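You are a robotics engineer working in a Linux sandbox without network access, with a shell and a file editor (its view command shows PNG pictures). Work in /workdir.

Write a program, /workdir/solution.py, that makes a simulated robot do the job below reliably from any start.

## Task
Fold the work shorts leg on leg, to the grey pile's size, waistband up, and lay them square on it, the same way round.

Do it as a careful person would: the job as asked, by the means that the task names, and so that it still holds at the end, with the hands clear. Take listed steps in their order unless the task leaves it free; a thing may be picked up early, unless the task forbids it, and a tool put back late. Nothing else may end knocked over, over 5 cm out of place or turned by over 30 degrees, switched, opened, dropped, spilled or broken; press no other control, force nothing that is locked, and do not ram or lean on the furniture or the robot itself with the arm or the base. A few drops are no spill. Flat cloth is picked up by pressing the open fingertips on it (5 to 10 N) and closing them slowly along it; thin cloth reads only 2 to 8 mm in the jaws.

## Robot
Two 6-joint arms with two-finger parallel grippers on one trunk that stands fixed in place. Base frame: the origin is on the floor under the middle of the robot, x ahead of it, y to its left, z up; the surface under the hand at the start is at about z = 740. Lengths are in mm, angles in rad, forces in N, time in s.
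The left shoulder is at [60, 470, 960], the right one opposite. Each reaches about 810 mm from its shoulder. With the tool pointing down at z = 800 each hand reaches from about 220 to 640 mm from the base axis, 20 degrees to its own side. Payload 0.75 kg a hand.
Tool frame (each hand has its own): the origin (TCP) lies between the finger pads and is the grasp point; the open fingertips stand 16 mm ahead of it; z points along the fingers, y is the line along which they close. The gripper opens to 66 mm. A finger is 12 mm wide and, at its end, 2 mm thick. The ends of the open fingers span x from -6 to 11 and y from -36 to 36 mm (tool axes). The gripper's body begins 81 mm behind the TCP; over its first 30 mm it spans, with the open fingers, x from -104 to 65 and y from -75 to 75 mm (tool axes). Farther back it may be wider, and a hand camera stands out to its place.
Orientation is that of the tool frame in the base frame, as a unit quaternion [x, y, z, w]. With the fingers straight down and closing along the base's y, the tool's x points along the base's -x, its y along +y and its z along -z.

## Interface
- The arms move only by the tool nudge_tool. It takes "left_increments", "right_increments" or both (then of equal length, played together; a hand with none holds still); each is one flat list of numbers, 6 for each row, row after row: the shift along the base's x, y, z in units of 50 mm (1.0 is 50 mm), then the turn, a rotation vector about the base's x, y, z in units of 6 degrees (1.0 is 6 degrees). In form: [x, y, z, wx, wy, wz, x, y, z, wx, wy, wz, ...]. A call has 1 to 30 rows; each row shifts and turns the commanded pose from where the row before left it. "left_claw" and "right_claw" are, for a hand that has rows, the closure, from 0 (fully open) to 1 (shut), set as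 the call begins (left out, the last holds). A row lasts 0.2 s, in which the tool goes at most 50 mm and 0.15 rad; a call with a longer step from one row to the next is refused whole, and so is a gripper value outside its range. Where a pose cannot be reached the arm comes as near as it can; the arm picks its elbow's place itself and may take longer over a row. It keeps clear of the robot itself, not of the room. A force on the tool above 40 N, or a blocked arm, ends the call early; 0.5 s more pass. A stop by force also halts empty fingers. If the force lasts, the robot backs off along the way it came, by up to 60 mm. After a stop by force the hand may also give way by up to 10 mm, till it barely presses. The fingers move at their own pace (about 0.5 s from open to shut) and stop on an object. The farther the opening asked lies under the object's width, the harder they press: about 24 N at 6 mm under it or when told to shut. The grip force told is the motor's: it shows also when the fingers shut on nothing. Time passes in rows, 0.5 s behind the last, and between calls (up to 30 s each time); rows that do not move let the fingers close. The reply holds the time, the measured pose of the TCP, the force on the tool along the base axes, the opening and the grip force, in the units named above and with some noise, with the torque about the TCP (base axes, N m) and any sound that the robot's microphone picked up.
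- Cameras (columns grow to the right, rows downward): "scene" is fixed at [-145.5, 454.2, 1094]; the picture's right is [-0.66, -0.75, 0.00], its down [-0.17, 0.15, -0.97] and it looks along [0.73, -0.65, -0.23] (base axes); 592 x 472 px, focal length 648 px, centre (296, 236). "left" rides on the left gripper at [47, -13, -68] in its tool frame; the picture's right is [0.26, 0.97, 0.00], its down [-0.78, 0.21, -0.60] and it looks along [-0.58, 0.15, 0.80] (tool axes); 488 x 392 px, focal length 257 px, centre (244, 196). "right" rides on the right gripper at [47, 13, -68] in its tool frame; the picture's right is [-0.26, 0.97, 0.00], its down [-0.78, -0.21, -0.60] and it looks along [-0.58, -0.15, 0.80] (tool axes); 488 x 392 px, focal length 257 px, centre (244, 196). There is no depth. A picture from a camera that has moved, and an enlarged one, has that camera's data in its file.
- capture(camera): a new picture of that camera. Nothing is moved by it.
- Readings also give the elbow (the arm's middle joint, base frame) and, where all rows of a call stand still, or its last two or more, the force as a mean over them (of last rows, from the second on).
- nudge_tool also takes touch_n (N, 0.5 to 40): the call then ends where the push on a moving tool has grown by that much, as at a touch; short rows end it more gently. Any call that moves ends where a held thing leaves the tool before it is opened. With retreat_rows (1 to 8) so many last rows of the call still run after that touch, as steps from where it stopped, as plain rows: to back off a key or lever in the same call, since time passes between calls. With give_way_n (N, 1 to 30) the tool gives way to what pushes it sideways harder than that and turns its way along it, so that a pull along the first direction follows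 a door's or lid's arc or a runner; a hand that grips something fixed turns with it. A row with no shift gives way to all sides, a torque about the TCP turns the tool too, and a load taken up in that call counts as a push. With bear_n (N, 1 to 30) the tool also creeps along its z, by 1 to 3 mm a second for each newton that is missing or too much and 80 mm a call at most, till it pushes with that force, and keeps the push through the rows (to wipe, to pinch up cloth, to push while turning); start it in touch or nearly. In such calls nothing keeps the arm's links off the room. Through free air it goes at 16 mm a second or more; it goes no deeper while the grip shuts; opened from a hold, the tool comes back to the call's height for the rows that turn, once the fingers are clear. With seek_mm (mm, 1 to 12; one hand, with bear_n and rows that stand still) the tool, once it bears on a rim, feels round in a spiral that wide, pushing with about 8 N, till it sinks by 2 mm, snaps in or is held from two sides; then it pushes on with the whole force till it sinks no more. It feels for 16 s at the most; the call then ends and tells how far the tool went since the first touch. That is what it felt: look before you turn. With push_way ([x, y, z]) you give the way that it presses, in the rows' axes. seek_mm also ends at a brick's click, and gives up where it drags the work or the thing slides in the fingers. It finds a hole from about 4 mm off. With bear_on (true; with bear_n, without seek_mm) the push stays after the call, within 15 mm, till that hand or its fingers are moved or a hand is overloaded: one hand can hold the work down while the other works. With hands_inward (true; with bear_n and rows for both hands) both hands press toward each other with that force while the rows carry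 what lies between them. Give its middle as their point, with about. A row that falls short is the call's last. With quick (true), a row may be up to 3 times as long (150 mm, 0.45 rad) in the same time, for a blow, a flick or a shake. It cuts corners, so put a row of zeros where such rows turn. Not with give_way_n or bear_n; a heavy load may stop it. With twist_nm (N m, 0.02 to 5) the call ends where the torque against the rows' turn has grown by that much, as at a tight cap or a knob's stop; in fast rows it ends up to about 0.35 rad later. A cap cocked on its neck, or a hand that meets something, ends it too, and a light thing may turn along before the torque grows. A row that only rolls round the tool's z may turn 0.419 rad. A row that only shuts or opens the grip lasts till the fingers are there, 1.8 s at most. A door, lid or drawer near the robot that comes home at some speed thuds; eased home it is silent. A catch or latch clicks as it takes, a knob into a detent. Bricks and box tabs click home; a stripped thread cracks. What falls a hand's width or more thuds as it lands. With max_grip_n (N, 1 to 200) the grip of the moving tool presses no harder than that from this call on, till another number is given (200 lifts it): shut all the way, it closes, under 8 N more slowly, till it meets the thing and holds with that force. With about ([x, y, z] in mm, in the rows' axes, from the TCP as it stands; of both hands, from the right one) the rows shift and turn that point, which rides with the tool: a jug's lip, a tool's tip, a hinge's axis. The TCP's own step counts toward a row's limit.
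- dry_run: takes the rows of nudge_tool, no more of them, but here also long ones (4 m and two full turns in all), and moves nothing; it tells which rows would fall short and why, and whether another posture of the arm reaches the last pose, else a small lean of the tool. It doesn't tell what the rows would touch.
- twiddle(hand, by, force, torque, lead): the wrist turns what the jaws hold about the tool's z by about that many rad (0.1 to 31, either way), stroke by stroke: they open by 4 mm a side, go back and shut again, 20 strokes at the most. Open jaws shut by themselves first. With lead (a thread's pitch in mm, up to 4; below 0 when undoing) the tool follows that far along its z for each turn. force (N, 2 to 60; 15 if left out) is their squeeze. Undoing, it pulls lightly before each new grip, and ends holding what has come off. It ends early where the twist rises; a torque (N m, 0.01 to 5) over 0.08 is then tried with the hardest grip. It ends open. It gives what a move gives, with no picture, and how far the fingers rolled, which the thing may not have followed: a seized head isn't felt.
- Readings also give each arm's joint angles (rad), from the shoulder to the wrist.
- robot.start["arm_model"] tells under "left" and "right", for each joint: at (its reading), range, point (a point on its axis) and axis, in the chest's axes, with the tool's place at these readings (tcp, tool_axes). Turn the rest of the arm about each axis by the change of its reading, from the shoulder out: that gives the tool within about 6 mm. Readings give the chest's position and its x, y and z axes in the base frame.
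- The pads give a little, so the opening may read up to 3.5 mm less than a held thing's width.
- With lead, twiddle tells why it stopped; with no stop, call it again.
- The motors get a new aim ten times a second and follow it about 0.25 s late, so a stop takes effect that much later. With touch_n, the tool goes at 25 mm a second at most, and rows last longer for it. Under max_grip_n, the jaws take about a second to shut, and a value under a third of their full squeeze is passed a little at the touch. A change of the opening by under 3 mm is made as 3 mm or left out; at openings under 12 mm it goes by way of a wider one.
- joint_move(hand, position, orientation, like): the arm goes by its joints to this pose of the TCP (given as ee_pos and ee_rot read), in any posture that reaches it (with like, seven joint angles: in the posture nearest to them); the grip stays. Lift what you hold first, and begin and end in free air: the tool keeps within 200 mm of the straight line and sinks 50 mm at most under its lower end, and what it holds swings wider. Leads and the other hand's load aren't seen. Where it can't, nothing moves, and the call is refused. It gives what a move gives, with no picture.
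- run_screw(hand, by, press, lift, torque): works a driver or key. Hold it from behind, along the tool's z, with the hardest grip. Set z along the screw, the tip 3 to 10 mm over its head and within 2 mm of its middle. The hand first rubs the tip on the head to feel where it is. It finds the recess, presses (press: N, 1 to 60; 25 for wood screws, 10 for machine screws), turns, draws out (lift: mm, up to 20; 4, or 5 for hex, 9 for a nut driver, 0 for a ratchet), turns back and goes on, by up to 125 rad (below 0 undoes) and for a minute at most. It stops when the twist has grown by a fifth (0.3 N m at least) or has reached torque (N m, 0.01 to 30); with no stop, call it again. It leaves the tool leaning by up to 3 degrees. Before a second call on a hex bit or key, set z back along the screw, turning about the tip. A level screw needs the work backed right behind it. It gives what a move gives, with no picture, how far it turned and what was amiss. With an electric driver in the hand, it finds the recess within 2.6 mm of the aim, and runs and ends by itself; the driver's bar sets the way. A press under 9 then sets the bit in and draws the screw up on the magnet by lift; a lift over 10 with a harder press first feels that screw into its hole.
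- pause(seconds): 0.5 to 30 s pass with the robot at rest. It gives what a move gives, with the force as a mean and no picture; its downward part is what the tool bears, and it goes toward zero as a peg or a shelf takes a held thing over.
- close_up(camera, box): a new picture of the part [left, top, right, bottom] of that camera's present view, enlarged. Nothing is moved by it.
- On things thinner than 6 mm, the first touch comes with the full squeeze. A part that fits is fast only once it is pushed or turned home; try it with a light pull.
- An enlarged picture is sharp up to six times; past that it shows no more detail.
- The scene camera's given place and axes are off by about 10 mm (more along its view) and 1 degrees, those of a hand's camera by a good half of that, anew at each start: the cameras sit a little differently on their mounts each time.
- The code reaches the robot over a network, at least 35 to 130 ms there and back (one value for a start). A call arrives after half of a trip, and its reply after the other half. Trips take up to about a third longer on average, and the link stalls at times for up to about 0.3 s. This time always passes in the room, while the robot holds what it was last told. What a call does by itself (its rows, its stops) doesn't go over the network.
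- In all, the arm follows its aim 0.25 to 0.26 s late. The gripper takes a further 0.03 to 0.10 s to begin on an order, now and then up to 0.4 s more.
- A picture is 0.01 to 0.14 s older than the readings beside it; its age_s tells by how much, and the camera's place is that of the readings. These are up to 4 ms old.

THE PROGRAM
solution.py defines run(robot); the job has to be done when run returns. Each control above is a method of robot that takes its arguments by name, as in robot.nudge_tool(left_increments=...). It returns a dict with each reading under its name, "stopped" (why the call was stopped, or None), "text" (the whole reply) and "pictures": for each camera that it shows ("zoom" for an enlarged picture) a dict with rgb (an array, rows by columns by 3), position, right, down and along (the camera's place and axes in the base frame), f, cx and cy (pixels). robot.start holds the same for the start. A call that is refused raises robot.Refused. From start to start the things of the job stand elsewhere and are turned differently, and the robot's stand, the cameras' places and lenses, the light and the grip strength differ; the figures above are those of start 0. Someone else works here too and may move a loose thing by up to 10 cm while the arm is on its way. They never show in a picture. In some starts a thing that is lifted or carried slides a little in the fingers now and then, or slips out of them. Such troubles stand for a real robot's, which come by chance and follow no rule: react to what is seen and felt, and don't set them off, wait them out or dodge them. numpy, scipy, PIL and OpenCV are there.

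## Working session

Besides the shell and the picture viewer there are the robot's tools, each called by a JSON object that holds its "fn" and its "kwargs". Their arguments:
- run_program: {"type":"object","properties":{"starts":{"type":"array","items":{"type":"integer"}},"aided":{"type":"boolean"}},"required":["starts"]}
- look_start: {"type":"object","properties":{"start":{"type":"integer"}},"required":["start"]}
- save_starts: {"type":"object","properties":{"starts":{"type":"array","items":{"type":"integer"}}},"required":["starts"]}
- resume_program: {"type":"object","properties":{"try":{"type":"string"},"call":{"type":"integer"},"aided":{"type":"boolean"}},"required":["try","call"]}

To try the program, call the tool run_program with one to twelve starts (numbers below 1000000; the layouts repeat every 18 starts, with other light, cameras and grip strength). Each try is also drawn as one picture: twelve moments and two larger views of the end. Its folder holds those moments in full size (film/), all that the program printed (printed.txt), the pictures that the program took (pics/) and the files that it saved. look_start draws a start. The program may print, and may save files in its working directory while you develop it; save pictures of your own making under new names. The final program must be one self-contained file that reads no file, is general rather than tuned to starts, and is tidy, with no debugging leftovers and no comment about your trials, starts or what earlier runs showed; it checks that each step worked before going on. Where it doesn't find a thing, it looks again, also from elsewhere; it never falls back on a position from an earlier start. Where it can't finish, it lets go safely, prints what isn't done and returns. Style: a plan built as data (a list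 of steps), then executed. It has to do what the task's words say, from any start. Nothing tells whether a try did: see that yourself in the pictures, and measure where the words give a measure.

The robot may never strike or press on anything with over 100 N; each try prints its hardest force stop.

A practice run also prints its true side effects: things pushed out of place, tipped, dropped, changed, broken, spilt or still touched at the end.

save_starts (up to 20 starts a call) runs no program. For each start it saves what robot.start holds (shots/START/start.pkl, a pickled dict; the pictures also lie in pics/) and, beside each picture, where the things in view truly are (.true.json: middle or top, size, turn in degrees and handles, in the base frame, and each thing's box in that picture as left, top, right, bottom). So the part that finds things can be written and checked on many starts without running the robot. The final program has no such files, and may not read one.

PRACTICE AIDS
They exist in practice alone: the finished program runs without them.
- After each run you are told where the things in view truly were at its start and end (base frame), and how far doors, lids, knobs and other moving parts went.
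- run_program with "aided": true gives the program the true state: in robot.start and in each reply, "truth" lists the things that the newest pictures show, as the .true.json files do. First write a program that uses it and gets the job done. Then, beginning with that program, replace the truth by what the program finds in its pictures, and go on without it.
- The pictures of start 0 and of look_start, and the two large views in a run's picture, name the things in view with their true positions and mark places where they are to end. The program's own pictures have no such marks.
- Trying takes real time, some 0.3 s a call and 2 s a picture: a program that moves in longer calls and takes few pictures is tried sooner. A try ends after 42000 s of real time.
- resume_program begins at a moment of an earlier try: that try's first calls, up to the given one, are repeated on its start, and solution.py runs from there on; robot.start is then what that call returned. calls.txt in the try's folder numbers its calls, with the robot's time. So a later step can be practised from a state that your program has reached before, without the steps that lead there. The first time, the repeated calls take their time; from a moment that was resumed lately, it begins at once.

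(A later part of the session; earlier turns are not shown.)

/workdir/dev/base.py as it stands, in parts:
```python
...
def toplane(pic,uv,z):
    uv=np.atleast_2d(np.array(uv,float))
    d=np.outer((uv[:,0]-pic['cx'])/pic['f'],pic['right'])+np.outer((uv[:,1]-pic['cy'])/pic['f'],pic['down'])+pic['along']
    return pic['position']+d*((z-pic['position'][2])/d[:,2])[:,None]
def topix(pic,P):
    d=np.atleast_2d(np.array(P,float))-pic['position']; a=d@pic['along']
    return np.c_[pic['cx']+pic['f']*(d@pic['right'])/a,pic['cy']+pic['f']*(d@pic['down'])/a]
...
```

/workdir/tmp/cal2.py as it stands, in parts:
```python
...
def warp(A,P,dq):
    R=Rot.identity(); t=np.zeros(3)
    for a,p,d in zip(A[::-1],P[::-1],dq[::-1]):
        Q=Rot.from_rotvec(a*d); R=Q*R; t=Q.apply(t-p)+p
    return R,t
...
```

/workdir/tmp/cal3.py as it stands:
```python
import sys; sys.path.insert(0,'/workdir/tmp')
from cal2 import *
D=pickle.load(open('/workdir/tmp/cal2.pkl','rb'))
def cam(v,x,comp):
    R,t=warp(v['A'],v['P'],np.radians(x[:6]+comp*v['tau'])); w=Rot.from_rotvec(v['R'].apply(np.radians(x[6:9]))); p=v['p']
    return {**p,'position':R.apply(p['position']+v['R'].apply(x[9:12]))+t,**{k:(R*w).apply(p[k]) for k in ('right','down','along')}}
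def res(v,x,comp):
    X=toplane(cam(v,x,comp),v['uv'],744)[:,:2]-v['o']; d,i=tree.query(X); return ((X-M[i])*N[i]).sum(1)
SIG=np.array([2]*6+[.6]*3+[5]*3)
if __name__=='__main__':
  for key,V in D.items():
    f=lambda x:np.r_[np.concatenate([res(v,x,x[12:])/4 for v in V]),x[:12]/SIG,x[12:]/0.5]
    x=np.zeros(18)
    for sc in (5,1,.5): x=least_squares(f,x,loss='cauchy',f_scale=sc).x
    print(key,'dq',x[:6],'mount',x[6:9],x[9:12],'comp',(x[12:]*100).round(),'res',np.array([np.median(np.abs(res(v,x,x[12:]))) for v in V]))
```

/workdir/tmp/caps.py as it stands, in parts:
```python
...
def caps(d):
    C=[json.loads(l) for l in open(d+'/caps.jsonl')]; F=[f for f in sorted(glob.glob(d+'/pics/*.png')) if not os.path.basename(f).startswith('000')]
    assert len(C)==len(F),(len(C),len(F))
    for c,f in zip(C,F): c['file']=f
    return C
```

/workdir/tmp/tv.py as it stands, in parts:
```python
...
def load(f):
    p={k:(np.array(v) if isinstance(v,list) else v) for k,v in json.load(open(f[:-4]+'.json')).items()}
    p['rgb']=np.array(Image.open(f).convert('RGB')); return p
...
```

```bash
cd /workdir; cat > tmp/cal4.py <<'EOF'
import sys; sys.path.insert(0,'/workdir/tmp')
from cal3 import *
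np.set_printoptions(precision=1,suppress=True,linewidth=200)
for key,V in D.items():
    n=len(V)
    def xv(x,i): y=x[:12].copy(); y[:6]+=x[12+6*i:18+6*i]; return y
    from scipy.sparse import lil_matrix
    f=lambda x:np.r_[np.concatenate([res(v,xv(x,i),0)/2 for i,v in enumerate(V)]),x[:12]/SIG,x[12:]/0.5]
    x=np.zeros(12+6*n)
    for sc in (5,1,1): x=least_squares(f,x,loss='soft_l1',f_scale=sc,max_nfev=15).x
    print(key,'dq',x[:6],'mount',x[6:9],x[9:12])
    for i,v in enumerate(V):
        R,t=warp(v['A'],v['P'],np.radians(xv(x,i)[:6])); R0,t0=warp(v['A'],v['P'],np.radians(x[:6]))
        print('   ',len(v['uv']),'dq',x[12+6*i:18+6*i],'tau',v['tau'][1:5],'q',v['q'],'tcp err',R.apply(v['tcp'])+t-R0.apply(v['tcp'])-t0,'rot',np.degrees((R*R0.inv()).as_rotvec()),'res %.1f'%np.median(np.abs(res(v,xv(x,i),0))))
EOF
time python3 tmp/cal4.py | cut -c1-190
```

```text
(13, 'right') dq [-1.7 -0.9  0.1  4.1  1.6  0.7] mount [ 0.5 -0.8  0. ] [-7.4  0.6 -2.3]
    255 dq [-0.2 -0.4  0.4 -0.2 -0.5 -0.1] tau [6.6 4.  0.3 0.4] q [ 1.   0.2  1.4 -0.5  0.9 -2.5] tcp err [ 1.3 -1.7  2.3] rot [ 0.3 -0.5  0.1] res 0.7
    187 dq [ 0.   0.1 -0.3  0.1 -0.1 -0. ] tau [ 6.4  4.  -0.2  0.5] q [0.6 0.2 1.6 0.3 0.7 2.7] tcp err [1.1 1.  1.7] rot [ 0.2 -0.2 -0. ] res 1.0
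    206 dq [-0.2 -0.1 -0.7  0.5  0.5 -0.8] tau [3.7 3.5 0.3 0.1] q [ 0.9 -0.2  2.3 -1.1  0.5 -1.5] tcp err [ 2.8 -0.2  4. ] rot [-0.1 -0.3 -0.2] res 0.5
    182 dq [ 0.2 -0.4  0.   0.1  0.  -0.4] tau [6.9 4.  0.2 0.5] q [ 1.1  0.3  1.6 -0.5  0.5 -2.8] tcp err [-2.   0.6  3.4] rot [ 0.1 -0.3  0.4] res 0.6
    177 dq [ 0.5 -0.3 -0.1 -0.   0.2  0.2] tau [ 7.   3.4 -0.4  0. ] q [0.5 0.4 1.6 0.7 1.  1.5] tcp err [-2.7  3.3  3.2] rot [ 0.1 -0.2  0.5] res 0.6
    204 dq [ 0.5 -0.1  0.1 -1.   0.2  0.6] tau [ 7.9  3.3  0.5 -0. ] q [ 1.   0.7  0.7 -0.6  1.9 -1.7] tcp err [-1.8  0.6  1.6] rot [-0.6 -0.8 -0.3] res 0.9
    289 dq [-0.5  0.3  0.3  0.3  0.2 -0.7] tau [ 7.9  3.4 -0.6 -0.1] q [0.6 0.6 0.8 0.7 1.8 0.9] tcp err [ 2.7 -2.9 -3.4] rot [0.2 0.5 0.1] res 4.5
    229 dq [-0.2 -0.4  0.4  0.6  0.  -0.4] tau [ 7.7  3.5 -0.  -0. ] q [1.2 0.6 1.1 0.  1.5 1.2] tcp err [-0.8 -1.5  1.9] rot [0.3 0.6 0.1] res 0.9
    179 dq [-0.4  0.8 -0.5 -0.7 -0.5 -0. ] tau [ 7.5  3.1 -0.1 -0.1] q [1.1 0.6 1.4 0.2 1.2 1.1] tcp err [ 6.1  0.3 -5.1] rot [-0.2 -0.6 -0.2] res 1.0
    159 dq [-0.3  1.2  0.9  0.4 -2.3  0.2] tau [ 5.5  3.4 -0.1  0. ] q [ 0.5  0.2  1.7  0.2  1.2 -1.3] tcp err [  3.9   0.1 -12.4] rot [ 0.2  0.  -1.2] res 4.3
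    113 dq [ 2.5 -0.3 -4.  -8.2  2.8  3. ] tau [ 5.7  2.8 -0.2 -0. ] q [ 0.4  0.3  2.   0.3  0.9 -1.6] tcp err [10.5  1.5 13.9] rot [-5.1 -3.1  5.1] res 3.4
    72 dq [ 0.1  0.4  0.2  0.2 -0.   0.3] tau [8.5 3.7 0.1 0.3] q [ 0.8  0.7  1.1 -0.1  1.1  0.3] tcp err [-1.7  0.2 -5.2] rot [-0.2  0.6 -0.3] res 0.9
(13, 'left') dq [-2.  -1.6  0.2  2.8 -0.9 -2.7] mount [-0.1 -0.1 -0.2] [-12.5   2.3   9.7]
    61 dq [-0.6 -0.3  0.  -0.5  0.2  0.2] tau [ 2.7  3.9 -0.3  0.4] q [-0.3 -0.4  2.1  0.5  0.9  2.8] tcp err [-2.2 -4.1  0.8] rot [-0.4  0.1 -0.6] res 0.7
    218 dq [-0.6  0.  -0.5 -0.1  0.2 -0.1] tau [ 4.2  3.9 -0.3  0.4] q [-0.8 -0.1  1.9  0.4  0.9  2.4] tcp err [-1.8 -4.5  3.2] rot [-0.3 -0.2 -0.5] res 1.1
    188 dq [-0.5 -0.4 -0.   0.2 -0.1  0. ] tau [ 5.8  4.  -0.1  0.6] q [-0.9  0.1  1.8  0.3  0.5  2.7] tcp err [-3.4 -2.4  3.5] rot [-0.2 -0.4 -0.6] res 0.6
    212 dq [-0.3 -0.   0.2 -0.5 -0.7 -0. ] tau [ 7.6  3.1 -0.4 -0.4] q [-1.   0.6  1.1  0.5  1.9  0.8] tcp err [-2.  -3.5 -2.2] rot [-0.7  0.2 -0.6] res 0.6
    199 dq [ 0.  -0.5  0.4  0.6 -0.9 -0.5] tau [5.7 3.7 0.5 0.1] q [-0.4  0.1  1.6 -0.7  1.3 -1.5] tcp err [1.7 2.1 1.2] rot [ 0.2 -0.8  0.9] res 1.2
    208 dq [ 0.3 -0.3  0.5 -0.  -0.9 -0.1] tau [ 7.2  3.2  0.3 -0.3] q [-0.5  0.5  0.9 -0.4  2.1 -0.6] tcp err [ 2.1  0.7 -1. ] rot [-0.3 -0.4  0.7] res 0.7
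    154 dq [ 0.2  0.8 -1.2 -0.6  0.1  0. ] tau [ 6.   3.4  0.  -0. ] q [-1.1  0.2  1.6 -0.   1.4 -1.1] tcp err [ 1.8 -5.3  0.4] rot [-0.5  0.4  0.3] res 0.9
    156 dq [ 0.2  1.1 -1.7  0.   0.5  0.1] tau [ 6.6  2.9  0.1 -0.1] q [-1.1  0.5  1.7 -0.2  1.1 -1. ] tcp err [ 4.  -5.3 -1.1] rot [-0.1 -0.   0. ] res 0.4
    86 dq [ 0.4 -0.1  0.   0.6  0.1  0.1] tau [7.9 3.8 0.1 0.2] q [-0.9  0.6  1.1 -0.2  1.2  0.5] tcp err [4.9 4.  0.3] rot [ 0.4 -0.5  0.3] res 0.5
    62 dq [ 0.7 -0.1  0.2  0.6  0.3  0. ] tau [8.5 3.6 0.1 0.3] q [-0.9  0.7  1.2 -0.3  0.8  0.6] tcp err [ 6.6  6.5 -1. ] rot [ 0.7 -0.2  0.4] res 0.7
    112 dq [-0.1  0.8  0.3 -0.1  0.1  0.1] tau [ 8.9  3.9 -0.2  0.4] q [-0.9  0.8  1.1  0.4  0.7 -0.7] tcp err [ -2.    0.8 -10.6] rot [ 0.8  0.7 -0.1] res 0.9
(4, 'right') dq [ 0.8  0.1 -0.2 -1.2 -0.6  0.5] mount [-0.6  0.1 -0.1] [ 1.9 -6.3  3.8]
    242 dq [ 0.2 -0.4  0.3 -0.   0.1  0.1] tau [6.7 4.  0.3 0.4] q [ 1.   0.3  1.4 -0.5  0.9 -2.5] tcp err [-2.5 -0.6  1.2] rot [-0.   0.   0.1] res 0.6
    181 dq [-0.1 -0.4  0.1  0.3  0.3 -0.2] tau [ 6.4  4.  -0.2  0.5] q [0.6 0.2 1.6 0.3 0.7 2.7] tcp err [-1.4 -0.6  2.7] rot [0.2 0.1 0.1] res 0.8
    186 dq [ 0.5 -0.5 -0.1  1.   1.  -0.8] tau [3.7 3.5 0.3 0.1] q [ 0.9 -0.2  2.3 -1.1  0.5 -1.5] tcp err [-2.2 -0.3  2.4] rot [-0.2  0.  -0.2] res 0.7
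    224 dq [ 0.1 -0.2  0.2  0.3  0.4 -0.4] tau [6.9 4.  0.2 0.5] q [ 1.1  0.3  1.6 -0.5  0.5 -2.8] tcp err [-1.2 -1.2 -0.2] rot [-0.4  0.1  0.1] res 0.6
    150 dq [-0.1 -0.2 -0.   0.2  0.5  0.3] tau [ 7.   3.4 -0.4  0. ] q [0.5 0.4 1.6 0.7 1.  1.5] tcp err [-0.7 -0.6  2.4] rot [ 0.2  0.4 -0.2] res 0.3
    185 dq [ 0.1 -0.7  0.7  0.1 -0.2  0.2] tau [ 8.   3.3  0.5 -0. ] q [ 1.   0.7  0.7 -0.6  1.9 -1.7] tcp err [-1.7 -0.9  2.2] rot [ 0.2 -0.1  0. ] res 0.7
    265 dq [ 0.5 -0.7  0.3 -0.5  0.   0.2] tau [ 7.9  3.4 -0.6 -0.1] q [0.6 0.6 0.8 0.7 1.8 0.9] tcp err [-3.8  0.7  3.3] rot [-0.3 -0.5  0.3] res 0.8
    305 dq [ 0.2  0.2  0.1 -0.3  0.4 -0.1] tau [ 7.7  3.5 -0.  -0. ] q [1.2 0.6 1.1 0.  1.5 1.2] tcp err [-1.2 -1.5 -1.9] rot [-0.7 -0.1  0.3] res 1.5
    302 dq [ -0.7  15.7  15.8   9.9 -76.3  -0.3] tau [ 7.5  3.1 -0.1 -0.1] q [1.1 0.6 1.4 0.2 1.2 1.1] tcp err [  73.1   58.3 -143. ] rot [ 37.1 -22.8 -18.2] res 0.1
    269 dq [-0.2 -0.4  0.2  0.1 -0.2  0.1] tau [ 5.5  3.4 -0.1  0. ] q [ 0.5  0.2  1.7  0.2  1.2 -1.3] tcp err [ 0.7 -0.9  1.8] rot [ 0.3 -0.3 -0.4] res 1.2
    242 dq [-0.2 -0.3 -0.5 -0.2  0.4  0.3] tau [ 5.7  2.8 -0.2 -0. ] q [ 0.4  0.3  1.9  0.3  0.9 -1.6] tcp err [ 2.9 -0.7  3.7] rot [ 0.  -0.3 -0.3] res 1.1
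    93 dq [-0.1  0.7 -0.1 -1.4 -0.5  0.9] tau [8.5 3.7 0.1 0.3] q [ 0.8  0.7  1.1 -0.1  1.1  0.3] tcp err [ 4.9 -3.1 -5.8] rot [-0.8 -0.7 -0.6] res 0.7
(4, 'left') dq [-1.  -1.6  0.8  0.6 -0.3  2.7] mount [ 0.5 -0.6  0.2] [-8.9 -3.5 18.1]
    93 dq [-0.2 -0.8 -0.1 -0.5  0.3  0.2] tau [ 2.7  3.9 -0.3  0.4] q [-0.3 -0.4  2.1  0.5  0.9  2.8] tcp err [-2.8 -1.4  4.2] rot [-0.5 -0.4 -0.1] res 0.9
    55 dq [ 0.5 -0.  -0.2 -0.1  0.1 -0.3] tau [4.2 3.5 0.4 0.1] q [ 0.3 -0.1  2.  -0.6  1.  -1.8] tcp err [0.6 3.  1.3] rot [-0.2 -0.   0.8] res 0.4
    133 dq [ 0.  -0.8  0.1 -0.2 -0.1  0. ] tau [ 4.2  3.9 -0.3  0.4] q [-0.8 -0.1  1.9  0.4  0.9  2.4] tcp err [-1.3  0.5  5.4] rot [-0.7 -0.5 -0. ] res 0.4
    202 dq [ 0.1 -0.4 -0.   0.3  0.  -0. ] tau [ 5.8  4.  -0.1  0.6] q [-0.9  0.1  1.8  0.3  0.5  2.7] tcp err [0.7 1.3 4.2] rot [-0.1 -0.5  0. ] res 0.5
    221 dq [ 0.   0.2 -0.1 -0.4 -0.1  0.3] tau [ 7.6  3.1 -0.4 -0.4] q [-1.   0.6  1.1  0.5  1.9  0.8] tcp err [-0.5 -1.1 -1.6] rot [-0.2  0.5 -0.2] res 0.4
    193 dq [-0.2 -0.8  0.1  0.  -0.5  0.1] tau [5.7 3.7 0.5 0.1] q [-0.4  0.1  1.6 -0.7  1.2 -1.5] tcp err [-0.6 -0.8  5.5] rot [-0.4 -1.1  0.1] res 0.7
    326 dq [-0.4 -0.1  0.4  0.1 -0.9 -0.1] tau [ 7.1  3.2  0.3 -0.3] q [-0.5  0.5  0.9 -0.4  2.1 -0.6] tcp err [-0.6 -3.5 -1.9] rot [-0.2 -0.5  0.1] res 2.1
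    307 dq [-0.2  0.9 -0.8 -0.5  0.2  0. ] tau [ 6.   3.4  0.  -0. ] q [-1.1  0.2  1.6 -0.   1.4 -1.1] tcp err [-2.  -4.2 -2.2] rot [ 0.1  0.6 -0.2] res 1.3
    268 dq [ -3.6   9.   -0.2  17.9 -12.1 -13.2] tau [ 6.6  2.9  0.1 -0.1] q [-1.1  0.5  1.7 -0.2  1.1 -1. ] tcp err [ 31.2  -8.6 -68.8] rot [  3.3 -15.   -0.9] res 8.0
    100 dq [0.5 0.1 0.  0.3 0.4 0.2] tau [7.9 3.8 0.1 0.2] q [-0.9  0.6  1.1 -0.2  1.2  0.5] tcp err [ 4.   4.6 -1.7] rot [0.6 0.  0.2] res 0.6
    62 dq [0.6 0.1 0.3 0.4 0.2 0. ] tau [8.5 3.6 0.2 0.3] q [-0.9  0.7  1.2 -0.3  0.8  0.6] tcp err [ 4.6  5.7 -3.5] rot [0.7 0.1 0.4] res 0.6
    117 dq [ 0.2  0.4  0.3 -0.1  0.6  0.3] tau [ 8.9  3.9 -0.2  0.4] q [-0.9  0.7  1.1  0.4  0.7 -0.7] tcp err [-0.2  4.3 -8. ] rot [1.2 0.7 0.2] res 0.9
(11, 'right') dq [-1.3 -0.9  0.6  3.4  0.4  0.7] mount [-0.5 -0.1  0.1] [ 3.2 -1.8 -0.1]
    275 dq [-0.1 -0.3  0.3  0.1 -0.6 -0. ] tau [6.7 4.  0.3 0.4] q [ 1.   0.3  1.4 -0.5  0.9 -2.5] tcp err [ 0.3 -0.   1.2] rot [ 0.4 -0.2  0.1] res 0.8
    166 dq [ 0.2  0.1 -0.6  0.   0.2  0.3] tau [ 6.4  4.  -0.2  0.5] q [0.6 0.2 1.6 0.3 0.7 2.7] tcp err [0.2 2.3 2.7] rot [ 0.3  0.  -0. ] res 0.8
    195 dq [ 0.1  0.1 -0.8  0.5  0.6 -0.3] tau [3.7 3.5 0.3 0.1] q [ 0.9 -0.2  2.3 -1.1  0.5 -1.5] tcp err [2.1 1.8 3.5] rot [ 0.2 -0.2 -0.4] res 0.7
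    186 dq [ 0.2 -0.2  0.  -0.   0.  -0.1] tau [6.9 4.  0.2 0.5] q [ 1.1  0.3  1.6 -0.5  0.5 -2.8] tcp err [-2.1  1.   1.6] rot [ 0.  -0.2  0.3] res 0.7
    197 dq [ 0.6 -0.4 -0.  -0.   0.1 -0.3] tau [ 7.   3.4 -0.4  0. ] q [0.5 0.4 1.6 0.7 1.  1.5] tcp err [-3.7  4.1  3.4] rot [ 0.2 -0.5  0.9] res 0.8
    223 dq [ 0.4 -0.   0.1 -0.6 -0.1  0.5] tau [ 8.   3.3  0.5 -0.1] q [ 1.   0.7  0.7 -0.6  1.9 -1.7] tcp err [-1.3  1.8  0.5] rot [-0.2 -0.7 -0.1] res 1.0
    290 dq [-0.6  0.6  0.1  0.1 -0.1 -0.9] tau [ 7.9  3.4 -0.6 -0.1] q [0.6 0.6 0.8 0.7 1.8 1. ] tcp err [ 5.  -2.8 -5.7] rot [ 0.1  0.2 -0. ] res 6.2
    197 dq [ 0.4 -0.1  0.4 -0.   0.2  0. ] tau [ 7.7  3.5 -0.  -0. ] q [1.2 0.6 1.1 0.  1.5 1.2] tcp err [-4.4 -1.1 -1. ] rot [-0.5  0.2  0.4] res 0.5
    166 dq [-0.9  0.7 -0.3  0.2 -0.3 -1.3] tau [ 7.4  3.1 -0.1 -0.1] q [1.1 0.6 1.4 0.2 1.2 1.1] tcp err [ 7.  -1.2 -4.5] rot [0.2 0.2 0.2] res 0.5
    178 dq [-0.  -0.4  1.5  0.1 -1.8  0.6] tau [ 5.6  3.4 -0.1  0. ] q [ 0.5  0.2  1.7  0.2  1.2 -1.3] tcp err [-0.7 -0.8 -4.3] rot [ 0.2 -0.6 -1.1] res 1.5
    142 dq [-0.3 -0.3 -0.3 -0.6  0.9  0.3] tau [ 5.7  2.8 -0.2 -0. ] q [ 0.4  0.3  2.   0.3  0.9 -1.6] tcp err [ 0.5 -2.7  3.1] rot [-0.3  0.2  0.1] res 1.0
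    101 dq [-0.5  0.4  0.1  0.2 -0.1  0.4] tau [8.5 3.7 0.1 0.3] q [ 0.8  0.7  1.1 -0.1  1.1  0.3] tcp err [ 2.6 -4.  -5.2] rot [-0.1  0.6 -0.9] res 1.0
(11, 'left') dq [-0.8 -0.9 -0.3  0.8 -0.1  3. ] mount [0.6 0.3 0.1] [-6.9  5.5  8.2]
    51 dq [ 0.3  0.1  0.3 -0.   0.1 -0.5] tau [4.2 3.5 0.4 0.1] q [ 0.3 -0.1  2.  -0.6  1.  -1.8] tcp err [-1.6  1.5 -2.6] rot [-0.4  0.7  0.7] res 0.6
    214 dq [-0.9 -0.1  0.2  0.2 -0.3 -0.1] tau [ 4.2  3.9 -0.3  0.4] q [-0.8 -0.1  1.9  0.4  0.9  2.4] tcp err [-3.4 -5.3  0.2] rot [-0.1 -0.2 -1. ] res 1.7
    185 dq [-0.5 -0.8  0.5 -0.   0.3  0.2] tau [ 5.8  4.  -0.1  0.6] q [-0.9  0.1  1.8  0.3  0.5  2.7] tcp err [-5.4  0.2  3.3] rot [ 0.  -0.1 -0.5] res 0.7
    228 dq [-0.1 -0.2 -0.2 -0.6 -0.4  0.9] tau [ 7.6  3.1 -0.4 -0.4] q [-1.   0.6  1.1  0.5  1.9  0.8] tcp err [-0.6 -2.9  0.6] rot [-0.8  0.6 -0.9] res 0.6
    214 dq [ 0.   2.5 -1.5  0.4 -1.3 -0.7] tau [5.7 3.7 0.5 0.1] q [-0.4  0.1  1.6 -0.7  1.3 -1.6] tcp err [ 13.6  -3.3 -10.7] rot [0.5 0.2 1.3] res 2.4
    291 dq [ 0.7 -0.4  0.6 -0.5 -0.7  0.9] tau [ 7.1  3.2  0.3 -0.3] q [-0.5  0.5  1.  -0.4  2.1 -0.6] tcp err [2.8 2.4 0.1] rot [-1.1 -0.2  0.2] res 1.4
    159 dq [-0.9 -0.2 -0.1 -0.3  0.2 -0.8] tau [ 6.   3.4  0.  -0. ] q [-1.1  0.2  1.6 -0.   1.4 -1.1] tcp err [-7.1 -3.3  1.9] rot [-0.3  0.2 -0.1] res 0.5
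    164 dq [ 0.2  0.4 -0.8  0.1  0.1  0. ] tau [ 6.6  2.9  0.1 -0.1] q [-1.1  0.5  1.7 -0.2  1.1 -1. ] tcp err [ 3.1 -2.8  0.7] rot [-0.2 -0.2  0.1] res 0.3
    92 dq [ 0.2 -0.1 -0.1  0.4  0.3  0.2] tau [8.  3.7 0.1 0.2] q [-0.9  0.6  1.1 -0.2  1.2  0.5] tcp err [2.4 2.6 0.9] rot [ 0.4 -0.3 -0.1] res 0.5
    64 dq [ 0.5 -0.2  0.   0.5  0.8  0. ] tau [8.5 3.6 0.1 0.3] q [-0.9  0.7  1.2 -0.3  0.8  0.6] tcp err [3.9 5.4 0.7] rot [0.7 0.  0.2] res 0.9
    123 dq [-0.2  0.7  0.2 -0.2  0.1  0.1] tau [ 8.9  3.9 -0.2  0.4] q [-0.9  0.7  1.1  0.4  0.7 -0.7] tcp err [-3.1 -0.4 -9.7] rot [ 0.7  0.7 -0.2] res 0.8
(6, 'right') dq [-0.4 -1.5  0.7  2.8 -1.3 -0.2] mount [-0.7  0.3 -0. ] [-14.7  -1.1   2.3]
    255 dq [ 0.3 -0.  -0.3  0.  -0.2  0.3] tau [6.7 4.  0.3 0.4] q [ 1.   0.3  1.4 -0.5  0.9 -2.5] tcp err [-1.9  3.3  2.4] rot [ 0.6 -0.1  0.2] res 1.0
    138 dq [ 0.1 -0.1  0.1  0.2 -0.  -0.1] tau [ 6.4  4.  -0.2  0.5] q [0.6 0.2 1.6 0.3 0.7 2.7] tcp err [-1.2  0.9  0.4] rot [0.1 0.  0.1] res 0.8
    206 dq [ 1.1 -0.3 -0.6  0.3  0.5  0. ] tau [3.7 3.5 0.3 0.1] q [ 0.9 -0.2  2.3 -1.1  0.5 -1.5] tcp err [-2.9  6.1  4.7] rot [ 0.4 -0.3  0.5] res 1.2
    197 dq [ 0.8  0.  -0.5 -0.1  0.3  0.1] tau [6.9 4.  0.2 0.5] q [ 1.1  0.3  1.6 -0.5  0.5 -2.8] tcp err [-6.   4.8  3. ] rot [ 0.2 -0.1  0.6] res 0.6
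    159 dq [ 0.4 -0.3  0.3 -0.4  0.2  0.2] tau [ 7.   3.4 -0.4  0. ] q [0.5 0.4 1.6 0.7 1.  1.5] tcp err [-4.3  1.1  0.1] rot [-0.3  0.1  0.6] res 0.4
    198 dq [ 0.3 -0.2  0.5  0.  -0.6  1.1] tau [ 7.9  3.3  0.5 -0. ] q [ 1.   0.7  0.7 -0.6  1.9 -1.7] tcp err [-1.1  2.4 -1. ] rot [ 0.6 -0.5 -0.3] res 1.1
    295 dq [-1.5  1.9 -0.1  0.2 -0.2 -2.2] tau [ 7.9  3.4 -0.6 -0.1] q [0.6 0.6 0.8 0.7 1.8 0.9] tcp err [ 13.5  -6.  -16. ] rot [ 0.3  0.5 -0.1] res 3.7
    211 dq [-0.1 -0.   0.   0.1 -0.  -0.1] tau [ 7.7  3.5 -0.  -0. ] q [1.2 0.6 1.1 0.  1.5 1.2] tcp err [ 0.4 -0.2  0.2] rot [ 0.   0.1 -0. ] res 0.9
    130 dq [-0.2  0.  -0.3  0.   0.  -0.6] tau [ 7.5  3.1 -0.1 -0.1] q [1.1 0.6 1.4 0.2 1.2 1.1] tcp err [2.3 0.6 1.1] rot [ 0.3 -0.1  0.4] res 0.2
    186 dq [-0.6  0.5 -0.1 -0.2 -0.9 -0.9] tau [ 5.5  3.4 -0.1  0. ] q [ 0.5  0.2  1.7  0.2  1.2 -1.3] tcp err [ 5.7 -2.6 -3.1] rot [ 0.  -0.7  0.2] res 1.3
    103 dq [-0.5 -1.1  0.6 -1.1  0.3  0.1] tau [ 5.7  2.8 -0.2 -0. ] q [ 0.4  0.3  2.   0.3  0.9 -1.6] tcp err [-0.8 -6.6  4.1] rot [-0.7 -0.5  0.3] res 1.0
    86 dq [-0.6  0.4  0.3  0.5  0.1  0.7] tau [8.5 3.7 0.1 0.3] q [ 0.8  0.7  1.1 -0.1  1.1  0.3] tcp err [ 1.6 -4.6 -6.2] rot [-0.   1.  -1.3] res 0.8
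(6, 'left') dq [ 1.1 -0.2 -0.9 -1.9  2.  -3.7] mount [-0.8 -0.  -0.2] [-11.3   0.1   5. ]
    176 dq [ 3.2  1.1  2.7 -3.9 -5.9  2.1] tau [ 2.7  4.  -0.3  0.4] q [-0.3 -0.4  2.1  0.5  0.9  2.8] tcp err [  6.4   2.6 -20.5] rot [-3.3 -0.1 -0.1] res 1.4
    112 dq [-0.3 -0.2  0.1 -0.2  0.1 -1.8] tau [4.2 3.5 0.4 0.1] q [ 0.3 -0.1  2.  -0.6  1.  -1.8] tcp err [-0.3 -2.5  1.2] rot [-0.9  0.6  1.2] res 0.8
    253 dq [-0.8  0.5 -1.   0.1  0.5 -0.1] tau [ 4.2  3.9 -0.3  0.4] q [-0.8 -0.1  1.9  0.4  0.9  2.4] tcp err [-0.6 -6.1  2.2] rot [ 0.1 -0.  -0.5] res 1.6
    196 dq [-0.4 -0.6  0.6 -0.  -0.  -0. ] tau [ 5.8  4.  -0.1  0.6] q [-0.9  0.1  1.8  0.3  0.5  2.7] tcp err [-4.3  0.1  0.6] rot [-0.   0.1 -0.3] res 0.6
    176 dq [-0.1 -0.1 -0.2  0.2 -0.1 -0.2] tau [ 7.6  3.1 -0.4 -0.4] q [-1.   0.6  1.1  0.5  1.9  0.8] tcp err [ 0.5 -0.9  1.7] rot [-0.2 -0.4 -0. ] res 0.7
    206 dq [-5.6 -0.5 -0.8  5.2 -3.3 -4.6] tau [5.7 3.7 0.5 0.1] q [-0.4  0.1  1.6 -0.7  1.3 -1.5] tcp err [-10.9 -25.5  -0.4] rot [ 3.4 -2.9 -0.6] res 1.9
    329 dq [ 0.6 -0.2 -0.  -0.4 -0.1  0.5] tau [ 7.2  3.2  0.3 -0.3] q [-0.5  0.5  0.9 -0.4  2.1 -0.6] tcp err [2.3 2.5 2.1] rot [-0.8 -0.2  0.2] res 2.3
    223 dq [ 0.7  0.1  0.1  0.  -0.1  0.2] tau [ 6.   3.4  0.  -0. ] q [-1.1  0.2  1.6 -0.   1.4 -1.1] tcp err [ 4.2  2.3 -1.3] rot [0.1 0.  0.4] res 0.8
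    170 dq [ 1.2  0.2 -0.1  0.6  0.5  0.2] tau [ 6.6  2.9  0.1 -0.1] q [-1.1  0.5  1.7 -0.2  1.1 -1. ] tcp err [ 8.8  5.9 -1. ] rot [ 0.7 -0.1  0.6] res 0.4
    91 dq [ 0.3 -0.3 -0.   0.   1.1 -0.3] tau [7.9 3.7 0.1 0.2] q [-0.9  0.6  1.2 -0.2  1.2  0.5] tcp err [-0.5  4.1  2.1] rot [0.6 0.6 0.3] res 0.7
    100 dq [-0.6  0.5  0.1 -0.2  0.1  0.2] tau [ 8.9  3.9 -0.2  0.4] q [-0.9  0.7  1.1  0.4  0.7 -0.7] tcp err [-5.7 -3.8 -6.9] rot [ 0.5  0.6 -0.6] res 1.0
real	0m54.000s
user	1m16.228s
sys	0m0.163s
```

```bash
cd /workdir; grep -h -E "^#" runs/023_start10/log.txt | cut -c1-170 | head -120
```

```text
#1 jm t=3.3 right p=[ 406.9  -45.7 1048.8] dp=[  1.7   0.9 -18.8] dr=[-1.4  1.4 -0.5] F=[3.2 4.2 1.2] w=65.9 g=0.1 
#3 jm t=6.9 left p=[ 403.8  437.  1061.3] dp=[ 0.1 -1.2 -5.5] dr=[-0.1  0.8  0.2] F=[ 3.1 -0.7  1.5] w=65.9 g=0.1 
#5 jm t=10.2 right p=[ 330.5 -249.   958.2] dp=[ 0.5  1.  -7.8] dr=[-0.8  0.7  0.5] F=[3.  3.1 0.6] w=65.9 g=0.0 
#6 jm t=13.8 left p=[232.3  90.1 860.3] dp=[-0.5  5.1 -5.5] dr=[ 0.6  0.3 -0. ] F=[-1.5  2.8 -0.5] w=65.9 g=0.1 
#8 above t=14.9 left p=[232.5  86.5 810.4] dp=[-0.3  1.5 -2.4] dr=[0.5 0.1 0.1] F=[ 1.3 -0.5  1.4] w=65.9 g=0.1 
#9 near t=15.9 left p=[232.1  86.6 770.4] dp=[-0.7  1.6 -2.4] dr=[ 0.5  0.1 -0. ] F=[ 0.4 -1.3  1. ] w=65.9 g=0.0 
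#11 bear t=18.9 left p=[232.4  86.7 757.7] dp=[ -0.4   1.7 -15.1] dr=[ 0.1  0.2 -0.4] F=[-0.9  1.4  9.9] w=65.6 g=0.1 
#12 slide t=21.1 left p=[235.6  22.7 758.2] dp=[  2.8   5.7 -14.6] dr=[0.4 0.3 0.5] F=[-2.1  6.4  8.5] w=65.3 g=0.0 
#13 raise t=22.5 left p=[229.2  25.9 798.7] dp=[ -6.4   3.2 -19.5] dr=[2.3 1.2 0. ] F=[-0.4 -0.3 -1.8] w=65.9 g=0.2 
#15  t=25.3 left p=[375.4 328.5 986.7] dp=[-4.6 -1.5 -9.3] dr=[0.7 1.9 0.2] F=[ 0.4  0.  -1.8] w=65.9 g=0.0 
#16 jm t=26.7 right p=[224.5 -38.2 839.4] dp=[-3.3 -6.2 -6.4] dr=[-1.3  0.2  0.5] F=[-1.5 -3.8  0.3] w=65.9 g=0.1 
#18 above t=27.7 right p=[227.6 -34.9 812.7] dp=[-0.2 -1.5 -2. ] dr=[-1.  -0.1 -0. ] F=[0.5 0.3 0.8] w=65.9 g=0.0 
#19 near t=28.7 right p=[226.6 -34.9 772.2] dp=[-1.2 -1.5 -2.5] dr=[-0.7  0.1  0.1] F=[0.4 1.1 0.6] w=65.9 g=0.1 
#20 bear t=31.1 right p=[227.2 -34.4 762.3] dp=[ -0.6  -1.  -12.4] dr=[-0.4  0.1 -0.4] F=[ 0.8 -0.4 10.2] w=65.9 g=0.1 
#21 roll t=32.3 right p=[226.6 -36.8 774.8] dp=[-1.2 -6.2 -3.5] dr=[-0.5  0.6 -0.3] F=[-1.9 -4.1  0.5] w=65.9 g=0.1 
#22 bear t=35.0 right p=[227.8 -35.3 763.7] dp=[  0.   -4.7 -14.6] dr=[-0.5  0.3 -0.1] F=[-2.1 -3.5  7.4] w=65.3 g=0.0 
#23 roll t=35.8 right p=[227.7 -36.  760.4] dp=[ -0.1  -3.8 -21.6] dr=[-1.3  0.3  0.2] F=[1.7 3.5 3.7] w=65.6 g=0.1 
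#24 centre t=36.6 right p=[227.8 -35.7 760.8] dp=[ -0.1  -7.7 -21.2] dr=[-1.1  0.4 -0.1] F=[-1.5 -4.   1.4] w=65.9 g=0.0 
#25 centre t=37.4 right p=[228.2 -30.1 763.2] dp=[  0.2  -5.9 -18.8] dr=[-0.8  0.3 -0.2] F=[-1.3 -4.2  0.4] w=65.9 g=0.1 
#26 bear t=40.9 right p=[229.2 -26.5 760.2] dp=[  1.2  -2.3 -21.8] dr=[-0.2  0.2 -0.2] F=[-1.7 -5.8 16.4] w=65.9 g=0.1 
#28 shut t=47.8 right p=[230.4 -23.3 760.2] dp=[  2.4   0.9 -21.8] dr=[ 0.5 -0.1 -0.5] F=[ 0.  -2.  16.2] w=5.4 g=5.2 
#29 raise t=48.8 right p=[227.9 -30.3 768.5] dp=[ -2.5  -7.  -21.7] dr=[-1.5  0.7 -0.2] F=[ 1.7  2.9 -2.8] w=4.5 g=3.7 
#31 raise t=50.4 right p=[226.7 -33.2 825.1] dp=[ -3.7  -9.9 -25.1] dr=[-2.2  1.1 -0.3] F=[ 0.9 -0.5 -3.4] w=4.5 g=3.3 
#34 pull t=52.2 right p=[222.1  16.2 930. ] dp=[ -2.9  -9.7 -30.5] dr=[-3.3  1.1 -0.1] F=[ 1.1  0.6 -2.5] w=4.5 g=4.4 
#36 pull t=53.6 right p=[224.7  22.4 984.3] dp=[ -0.3  -3.5 -34.6] dr=[-3.1  1.  -0.2] F=[ 0.3  0.  -3.7] w=4.5 g=3.7 
#38 jm t=55.7 left p=[531.5  -5.  819. ] dp=[ -5.5   3.7 -12.5] dr=[1.4 1.3 0. ] F=[-4.5  5.2  1.3] w=65.9 g=0.0 
#40 above t=56.7 left p=[533.6  -6.8 810. ] dp=[-3.4  1.9 -6.5] dr=[ 0.8  0.6 -0.1] F=[ 0.2 -0.3  1.6] w=35.8 g=0.0 
#41 near t=57.7 left p=[531.8  -4.1 765. ] dp=[ -5.2   4.6 -11.5] dr=[ 1.2  1.1 -0. ] F=[-3.3  4.2  2.1] w=35.8 g=0.1 
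#42 centre t=58.6 left p=[537.1 -10.1 764.9] dp=[ -5.4   3.5 -11.6] dr=[ 1.2  0.8 -0.3] F=[-4.9  5.6  2. ] w=35.8 g=0.1 
#43 bear t=61.4 left p=[542.  -15.3 760.5] dp=[ -0.5  -1.7 -16. ] dr=[-0.6 -0.7  0. ] F=[-3.3  3.1 12.7] w=35.5 g=0.0 short
#45 shut t=67.3 left p=[540.7 -19.2 760.4] dp=[-1.3 -3.9 -0.1] dr=[ 0.  -0.6 -1. ] F=[ 1.  -3.3 12.1] w=3.2 g=4.0 short
#46 raise t=68.8 left p=[536.2 -12.1 760.7] dp=[ -4.5   7.1 -24.7] dr=[1.2 1.6 0.3] F=[ 0.4 -1.8  3.8] w=0.0 g=16.1 
```

```bash
cd /workdir; cat > tmp/fing.py <<'EOF'
import sys; sys.path.insert(0,'/workdir/tmp')
from cal2 import *
ims=[]
for k in (13,4,11,6):
    C=caps(f'/workdir/runs/024_start{k}')[:24]; row=[]
    for h in ('left','right'):
        P=[load(c['file']) for c in C if c['cam']==h][:7]; print(k,h,P[0]['f'],P[0]['cx'],P[0]['cy'])
        m=np.max([p['rgb'] for p in P],0); c=[c for c in C if c['cam']==h][0]; R=Rot.from_quat(c[h+'_ee_rot']); t=np.array(c[h+'_ee_pos'])
        print(R.inv().apply(P[0]['position']-t), R.inv().apply(P[0]['along'])*100)
        uv=topix(P[0],t+R.apply([[x,y,16] for x in(-6,11) for y in (-36,-33,33,36)]))
        m=np.ascontiguousarray(m)
        for u in uv: cv2.circle(m,(int(u[0]),int(u[1])),1,(255,0,0),-1)
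        row.append(m[40:260])
    ims.append(np.hstack(row))
from PIL import Image
Image.fromarray(np.vstack(ims)).save('tmp/m1.png')
EOF
python3 tmp/fing.py
```

```text
13 left 257.4 244.0 196.0
[ 48.1 -12.1 -67.3] [-57.6  15.2  80.3]
13 right 257.4 244.0 196.0
[ 46.4  12.4 -66.9] [-57.6 -15.3  80.3]
4 left 257.4 244.0 196.0
[ 48.  -12.5 -67.5] [-57.7  15.2  80.2]
4 right 257.4 244.0 196.0
[ 46.5  12.3 -66.9] [-57.6 -15.4  80.3]
11 left 257.4 244.0 196.0
[ 47.5 -13.5 -67.3] [-57.5  15.4  80.4]
11 right 257.4 244.0 196.0
[ 46.2  12.7 -66.6] [-57.7 -15.2  80.2]
6 left 257.4 244.0 196.0
[ 47.4 -13.8 -67.5] [-57.7  15.3  80.2]
6 right 257.4 244.0 196.0
[ 47.1  13.3 -66.1] [-57.7 -15.3  80.2]
```

View /workdir/tmp/m1.png

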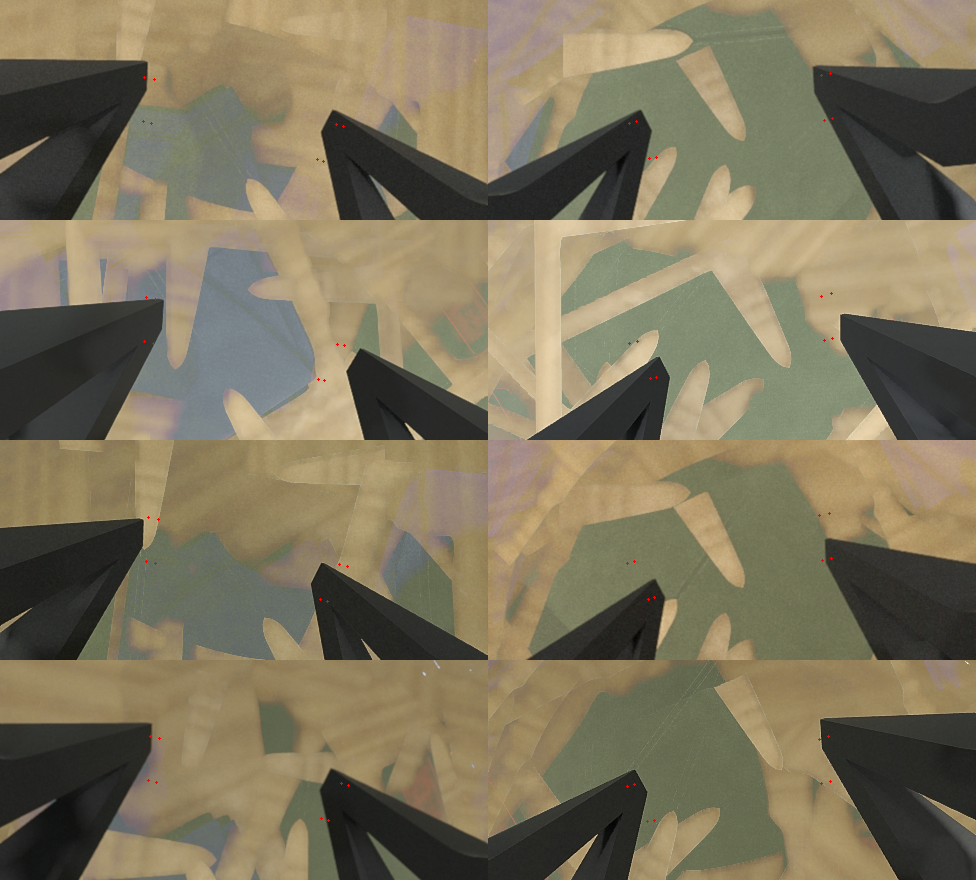

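```bash
cd /workdir; cat > tmp/cal5.py <<'EOF'
import sys; sys.path.insert(0,'/workdir/tmp')
from cal3 import *
np.set_printoptions(precision=1,suppress=True,linewidth=200)
def tipsin(files,h):
    m=np.max([cv2.GaussianBlur(load(f)['rgb'][...,1].astype('f4'),(0,0),0.8) for f in files],0)
    if h=='right': m=m[:,::-1]
    dark=np.median(m[200:300,20:80]); lit=np.median(m[60:180,200:290])
    n,lab=cv2.connectedComponents(cv2.morphologyEx((m<(dark+lit)/2).astype('u1'),cv2.MORPH_OPEN,np.ones((2,2),'u1'))); out=[]
    for (u0,u1,v0,v1),w in (((90,220,60,230),(0.7,-0.7)),((280,400,100,260),(-0.25,-0.97))):
        sub=lab[v0:v1,u0:u1]; k=np.bincount(sub[sub>0]).argmax(); v,u=np.nonzero(sub==k); P=np.c_[u+u0,v+v0]+0.5
        s=P@w; out.append(P[s>s.max()-1].mean(0)+np.array(w)*1.5)
    out=np.array(out)
    if h=='right': out[:,0]=488-out[:,0]
    return out
def tipres(v,x,uv,h):
    p=v['p']; w=Rot.from_rotvec(v['R'].apply(np.radians(x[6:9])))
    c={**p,'position':p['position']+v['R'].apply(x[9:12]),**{k:w.apply(p[k]) for k in ('right','down','along')}}
    s=-1 if h=='left' else 1
    return (topix(c,v['tcp']+v['R'].apply([[-6,33*s,16],[-6,-33*s,16]]))-uv).ravel()
def res2(v,x,comp,fs,k1,z=744):
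    c=cam(v,x,comp); d=(v['uv']-[244,196])/257.4; uv=[244,196]+257.4*d*(1+fs+k1*(d*d).sum(1))[:,None]
    X=toplane(c,uv,z)[:,:2]-v['o']; d,i=tree.query(X); return ((X-M[i])*N[i]).sum(1)
if __name__=='__main__':
  for key,V in D.items():
    uv=tipsin([v['file'] for v in V],key[1]); xm=least_squares(lambda x:np.r_[tipres(V[0],x,uv,key[1]),x/SIG],np.zeros(12)).x
    print(key,'tips',uv.ravel(),'mount from tips',xm[6:9],xm[9:])
    for use in (0,1):
        f=lambda x:np.r_[np.concatenate([res2(v,x,x[12:18]*use,x[18]/100,x[19]/100)/4 for v in V]),x[:12]/SIG,x[12:18]/0.5,x[18:]/3,tipres(V[0],x,uv,key[1])]
        x=np.r_[xm,np.zeros(8)]
        for sc in (5,1,.5): x=least_squares(f,x,loss='soft_l1' if sc>1 else 'cauchy',f_scale=sc).x
        print('   dq',x[:6],'mount',x[6:9],x[9:12],'comp',(x[12:18]*100*use).round(),'lens',x[18:],'res',np.array([np.median(np.abs(res2(v,x,x[12:18]*use,x[18]/100,x[19]/100))) for v in V]),tipres(V[0],x,uv,key[1]))
EOF
time python3 tmp/cal5.py | cut -c1-220
```

```text
(13, 'right') tips [324.2 107.2 151.7 150.2] mount from tips [ 0.  -0.4 -0.2] [-16.8   1.   -7.5]
   dq [-1.6 -0.3 -0.4  3.9  1.9  0.9] mount [ 0.4 -0.3 -0. ] [-7.1  0.1 -3.6] comp [ 0.  0. -0.  0. -0.  0.] lens [1. 0.] res [0.9 1.1 0.6 0.9 1.  0.9 1.1 1.  2.  2.1 0.7 2.1] [ 9.3 29.8 12.5 26. ]
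   dq [-1.6 -0.2 -0.9  3.8  2.   0.9] mount [ 0.4 -0.3 -0. ] [-6.9  0.  -3.9] comp [  0.   1.  13. -19. -33.   0.] lens [1.1 0. ] res [0.9 1.1 0.6 1.  0.9 1.  1.1 1.  2.3 2.  0.6 1.8] [ 9.1 29.7 13.  25.7]
(13, 'left') tips [148.4 103.  334.1 150.5] mount from tips [-0.  -0.5 -0.1] [-20.7   2.5  -1.5]
   dq [-1.9  0.2 -0.3  2.8 -2.4 -2.4] mount [-0.5  0.3 -0.1] [-10.2   1.4  -2.5] comp [-0. -0.  0.  0. -0.  0.] lens [ 0.7 -1. ] res [2.3 1.6 1.2 0.9 1.7 1.9 1.6 2.4 1.  1.6 3.5] [  0.2  32.2 -13.3  24.9]
   dq [-1.8 -0.2 -2.5  2.6 -1.9 -2.4] mount [-0.2  0.  -0. ] [-13.6   2.7   7.7] comp [ -0.   1.  59.  98. -77.   0.] lens [ 2.7 -0.2] res [2.3 1.2 1.  0.6 1.3 1.4 1.2 0.7 3.1 1.  1.6] [-11.5  33.8  -4.   31.1]
(4, 'right') tips [351.7 135.7 170.  177.4] mount from tips [ 0.1 -0.2 -0. ] [-9.  -4.9  1.5]
   dq [  0.5  -0.3   0.1  -0.8  -0.4 -22.5] mount [-0.3 -0.  22.7] [-2.3 13.   1.3] comp [-0.  0. -0. -0.  0. -0.] lens [-0.8 -0.2] res [1.  0.8 1.2 1.  0.6 0.8 0.8 1.5 2.9 1.5 1.7 1. ] [ 0.7 -0.1 36.7 46.5]
   dq [ 0.5  0.  -0.  -0.8 -0.5  0.1] mount [-0.2  0.1  0.1] [ 3.5 -6.5  1.1] comp [  0.  -1.   1. -24.  12.   0.] lens [-0.5 -0.3] res [0.9 0.9 1.  1.  0.7 1.1 0.8 1.8 3.4 1.4 1.5 1. ] [ 3.4 30.8 16.2 25.8]
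(4, 'left') tips [164.4 121.  361.1 168.5] mount from tips [ 0.1 -0.3  0.3] [-20.1  -4.1   7.6]
   dq [-0.3 -0.1  0.3 -0.1 -1.   4. ] mount [ 0.5 -0.1  0. ] [-3.5 -2.5  7.1] comp [ 0. -0. -0.  0. -0. -0.] lens [ 0.1 -0.4] res [0.9 1.1 1.4 0.7 1.1 1.1 1.2 1.4 0.7 0.8 0.7 2.1] [ -6.7  44.9 -26.5  36.9]
   dq [-0.3 -1.5  0.7 -0.2 -0.8  4.1] mount [ 0.5 -0.   0. ] [-4.2 -2.8 11.3] comp [-0. 10. -7. 90. 80.  0.] lens [-0.1 -0.6] res [0.9 2.1 1.  0.8 0.8 1.  0.9 1.2 0.6 0.8 0.8 2.2] [ -9.6  50.4 -22.2  43.3]
(11, 'right') tips [336.6 139.9 166.  179.4] mount from tips [ 0.1 -0.2 -0. ] [-6.1 -1.8 -2.8]
   dq [-1.4 -0.3 -0.1  3.6  0.8  0.6] mount [-0.2  0.2  0. ] [ 3.1 -3.7  0.3] comp [ 0.  0. -0.  0. -0.  0.] lens [1.  0.3] res [0.9 1.1 1.  1.3 1.  1.4 1.6 1.  2.  1.2 0.8 1.4] [ 8.2 26.5 11.8 23.7]
   dq [-1.4 -0.4 -0.5  3.5  0.7  0.6] mount [-0.2  0.2  0. ] [ 3.2 -3.9 -0.3] comp [  0.   2.  14.  -9. -18.   0.] lens [0.9 0.3] res [0.9 0.9 0.8 1.2 0.9 1.2 1.8 0.9 1.8 1.2 0.7 1.4] [ 8.2 26.1 12.5 23.2]
(11, 'left') tips [143.8 120.2 323.  163.4] mount from tips [-0.2 -0.3  0.1] [-14.1   5.2  -1.3]
   dq [-0.4  0.6 -0.5  0.1 -1.4  4. ] mount [0.2 0.2 0. ] [ 0.1  4.7 -6.6] comp [-0. -0. -0.  0. -0.  0.] lens [-0.7 -0.2] res [0.7 1.2 1.1 0.7 1.5 1.9 1.1 1.5 1.  1.7 1.1] [  5.8  32.3 -15.7  25.4]
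   dq [-0.4 -0.1 -2.7  0.1 -1.3 -9.3] mount [ 0.4  0.5 13.2] [-6.1 16.4  1.1] comp [  0.   5.  69.  21. -42.  -0.] lens [ 1.4 -0.1] res [1.  1.4 1.1 0.7 1.3 2.  1.2 1.6 1.9 1.2 0.9] [ 0.2 45.   0.   6.9]
(6, 'right') tips [331.2 100.2 145.7 150.2] mount from tips [-0.2 -0.5  0.4] [-21.1  -1.1  -2.4]
   dq [ 0.1  0.2 -0.6  2.2 -1.4 14.3] mount [ -0.2   0.5 -14.2] [-12.7 -11.1  -1.5] comp [ 0. -0.  0. -0. -0.  0.] lens [ 2.  -0.4] res [1.  1.4 1.2 1.2 0.8 1.9 1.5 1.8 3.3 1.5 1.5 2.4] [ 0.  48.2 -0.2 -0. ]
   dq [ 0.1 -0.6 -0.2  2.3 -1.4 17.2] mount [ -0.4   0.5 -17.2] [-11.7 -13.4   0.1] comp [-0.  2.  1. 55.  2. -0.] lens [ 1.5 -0.2] res [0.9 1.5 1.4 0.7 0.8 1.  1.3 1.6 4.6 1.4 1.5 2.4] [-0.3 56.8 -2.1  0.1]
(6, 'left') tips [152.8 104.5 332.5 149.4] mount from tips [-0.1 -0.5  0.1] [-18.9   3.4  -4. ]
   dq [ 1.  -0.4  0.6 -2.   0.5 -4.1] mount [-0.2 -0.1 -0.1] [-8.   6.8 -0.7] comp [-0. -0.  0.  0.  0.  0.] lens [1.3 0.1] res [2.5 4.9 1.1 2.5 0.7 1.7 2.5 2.1 1.9 0.8 0.9] [-15.4  32.4 -19.9  28. ]
   dq [ 1.3 -2.4 -0.7 -2.3  0.7 -3.7] mount [-0.4 -0.1 -0. ] [-2.8  6.  -8.5] comp [  0.  22.  43. -54.   5.   0.] lens [-1.9 -0.9] res [2.8 3.  1.3 0.9 1.2 1.1 1.5 1.4 0.9 1.3 2. ] [ -7.2  36.8 -27.3  28.3]
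real	0m30.373s
user	0m58.119s
sys	0m0.096s
```

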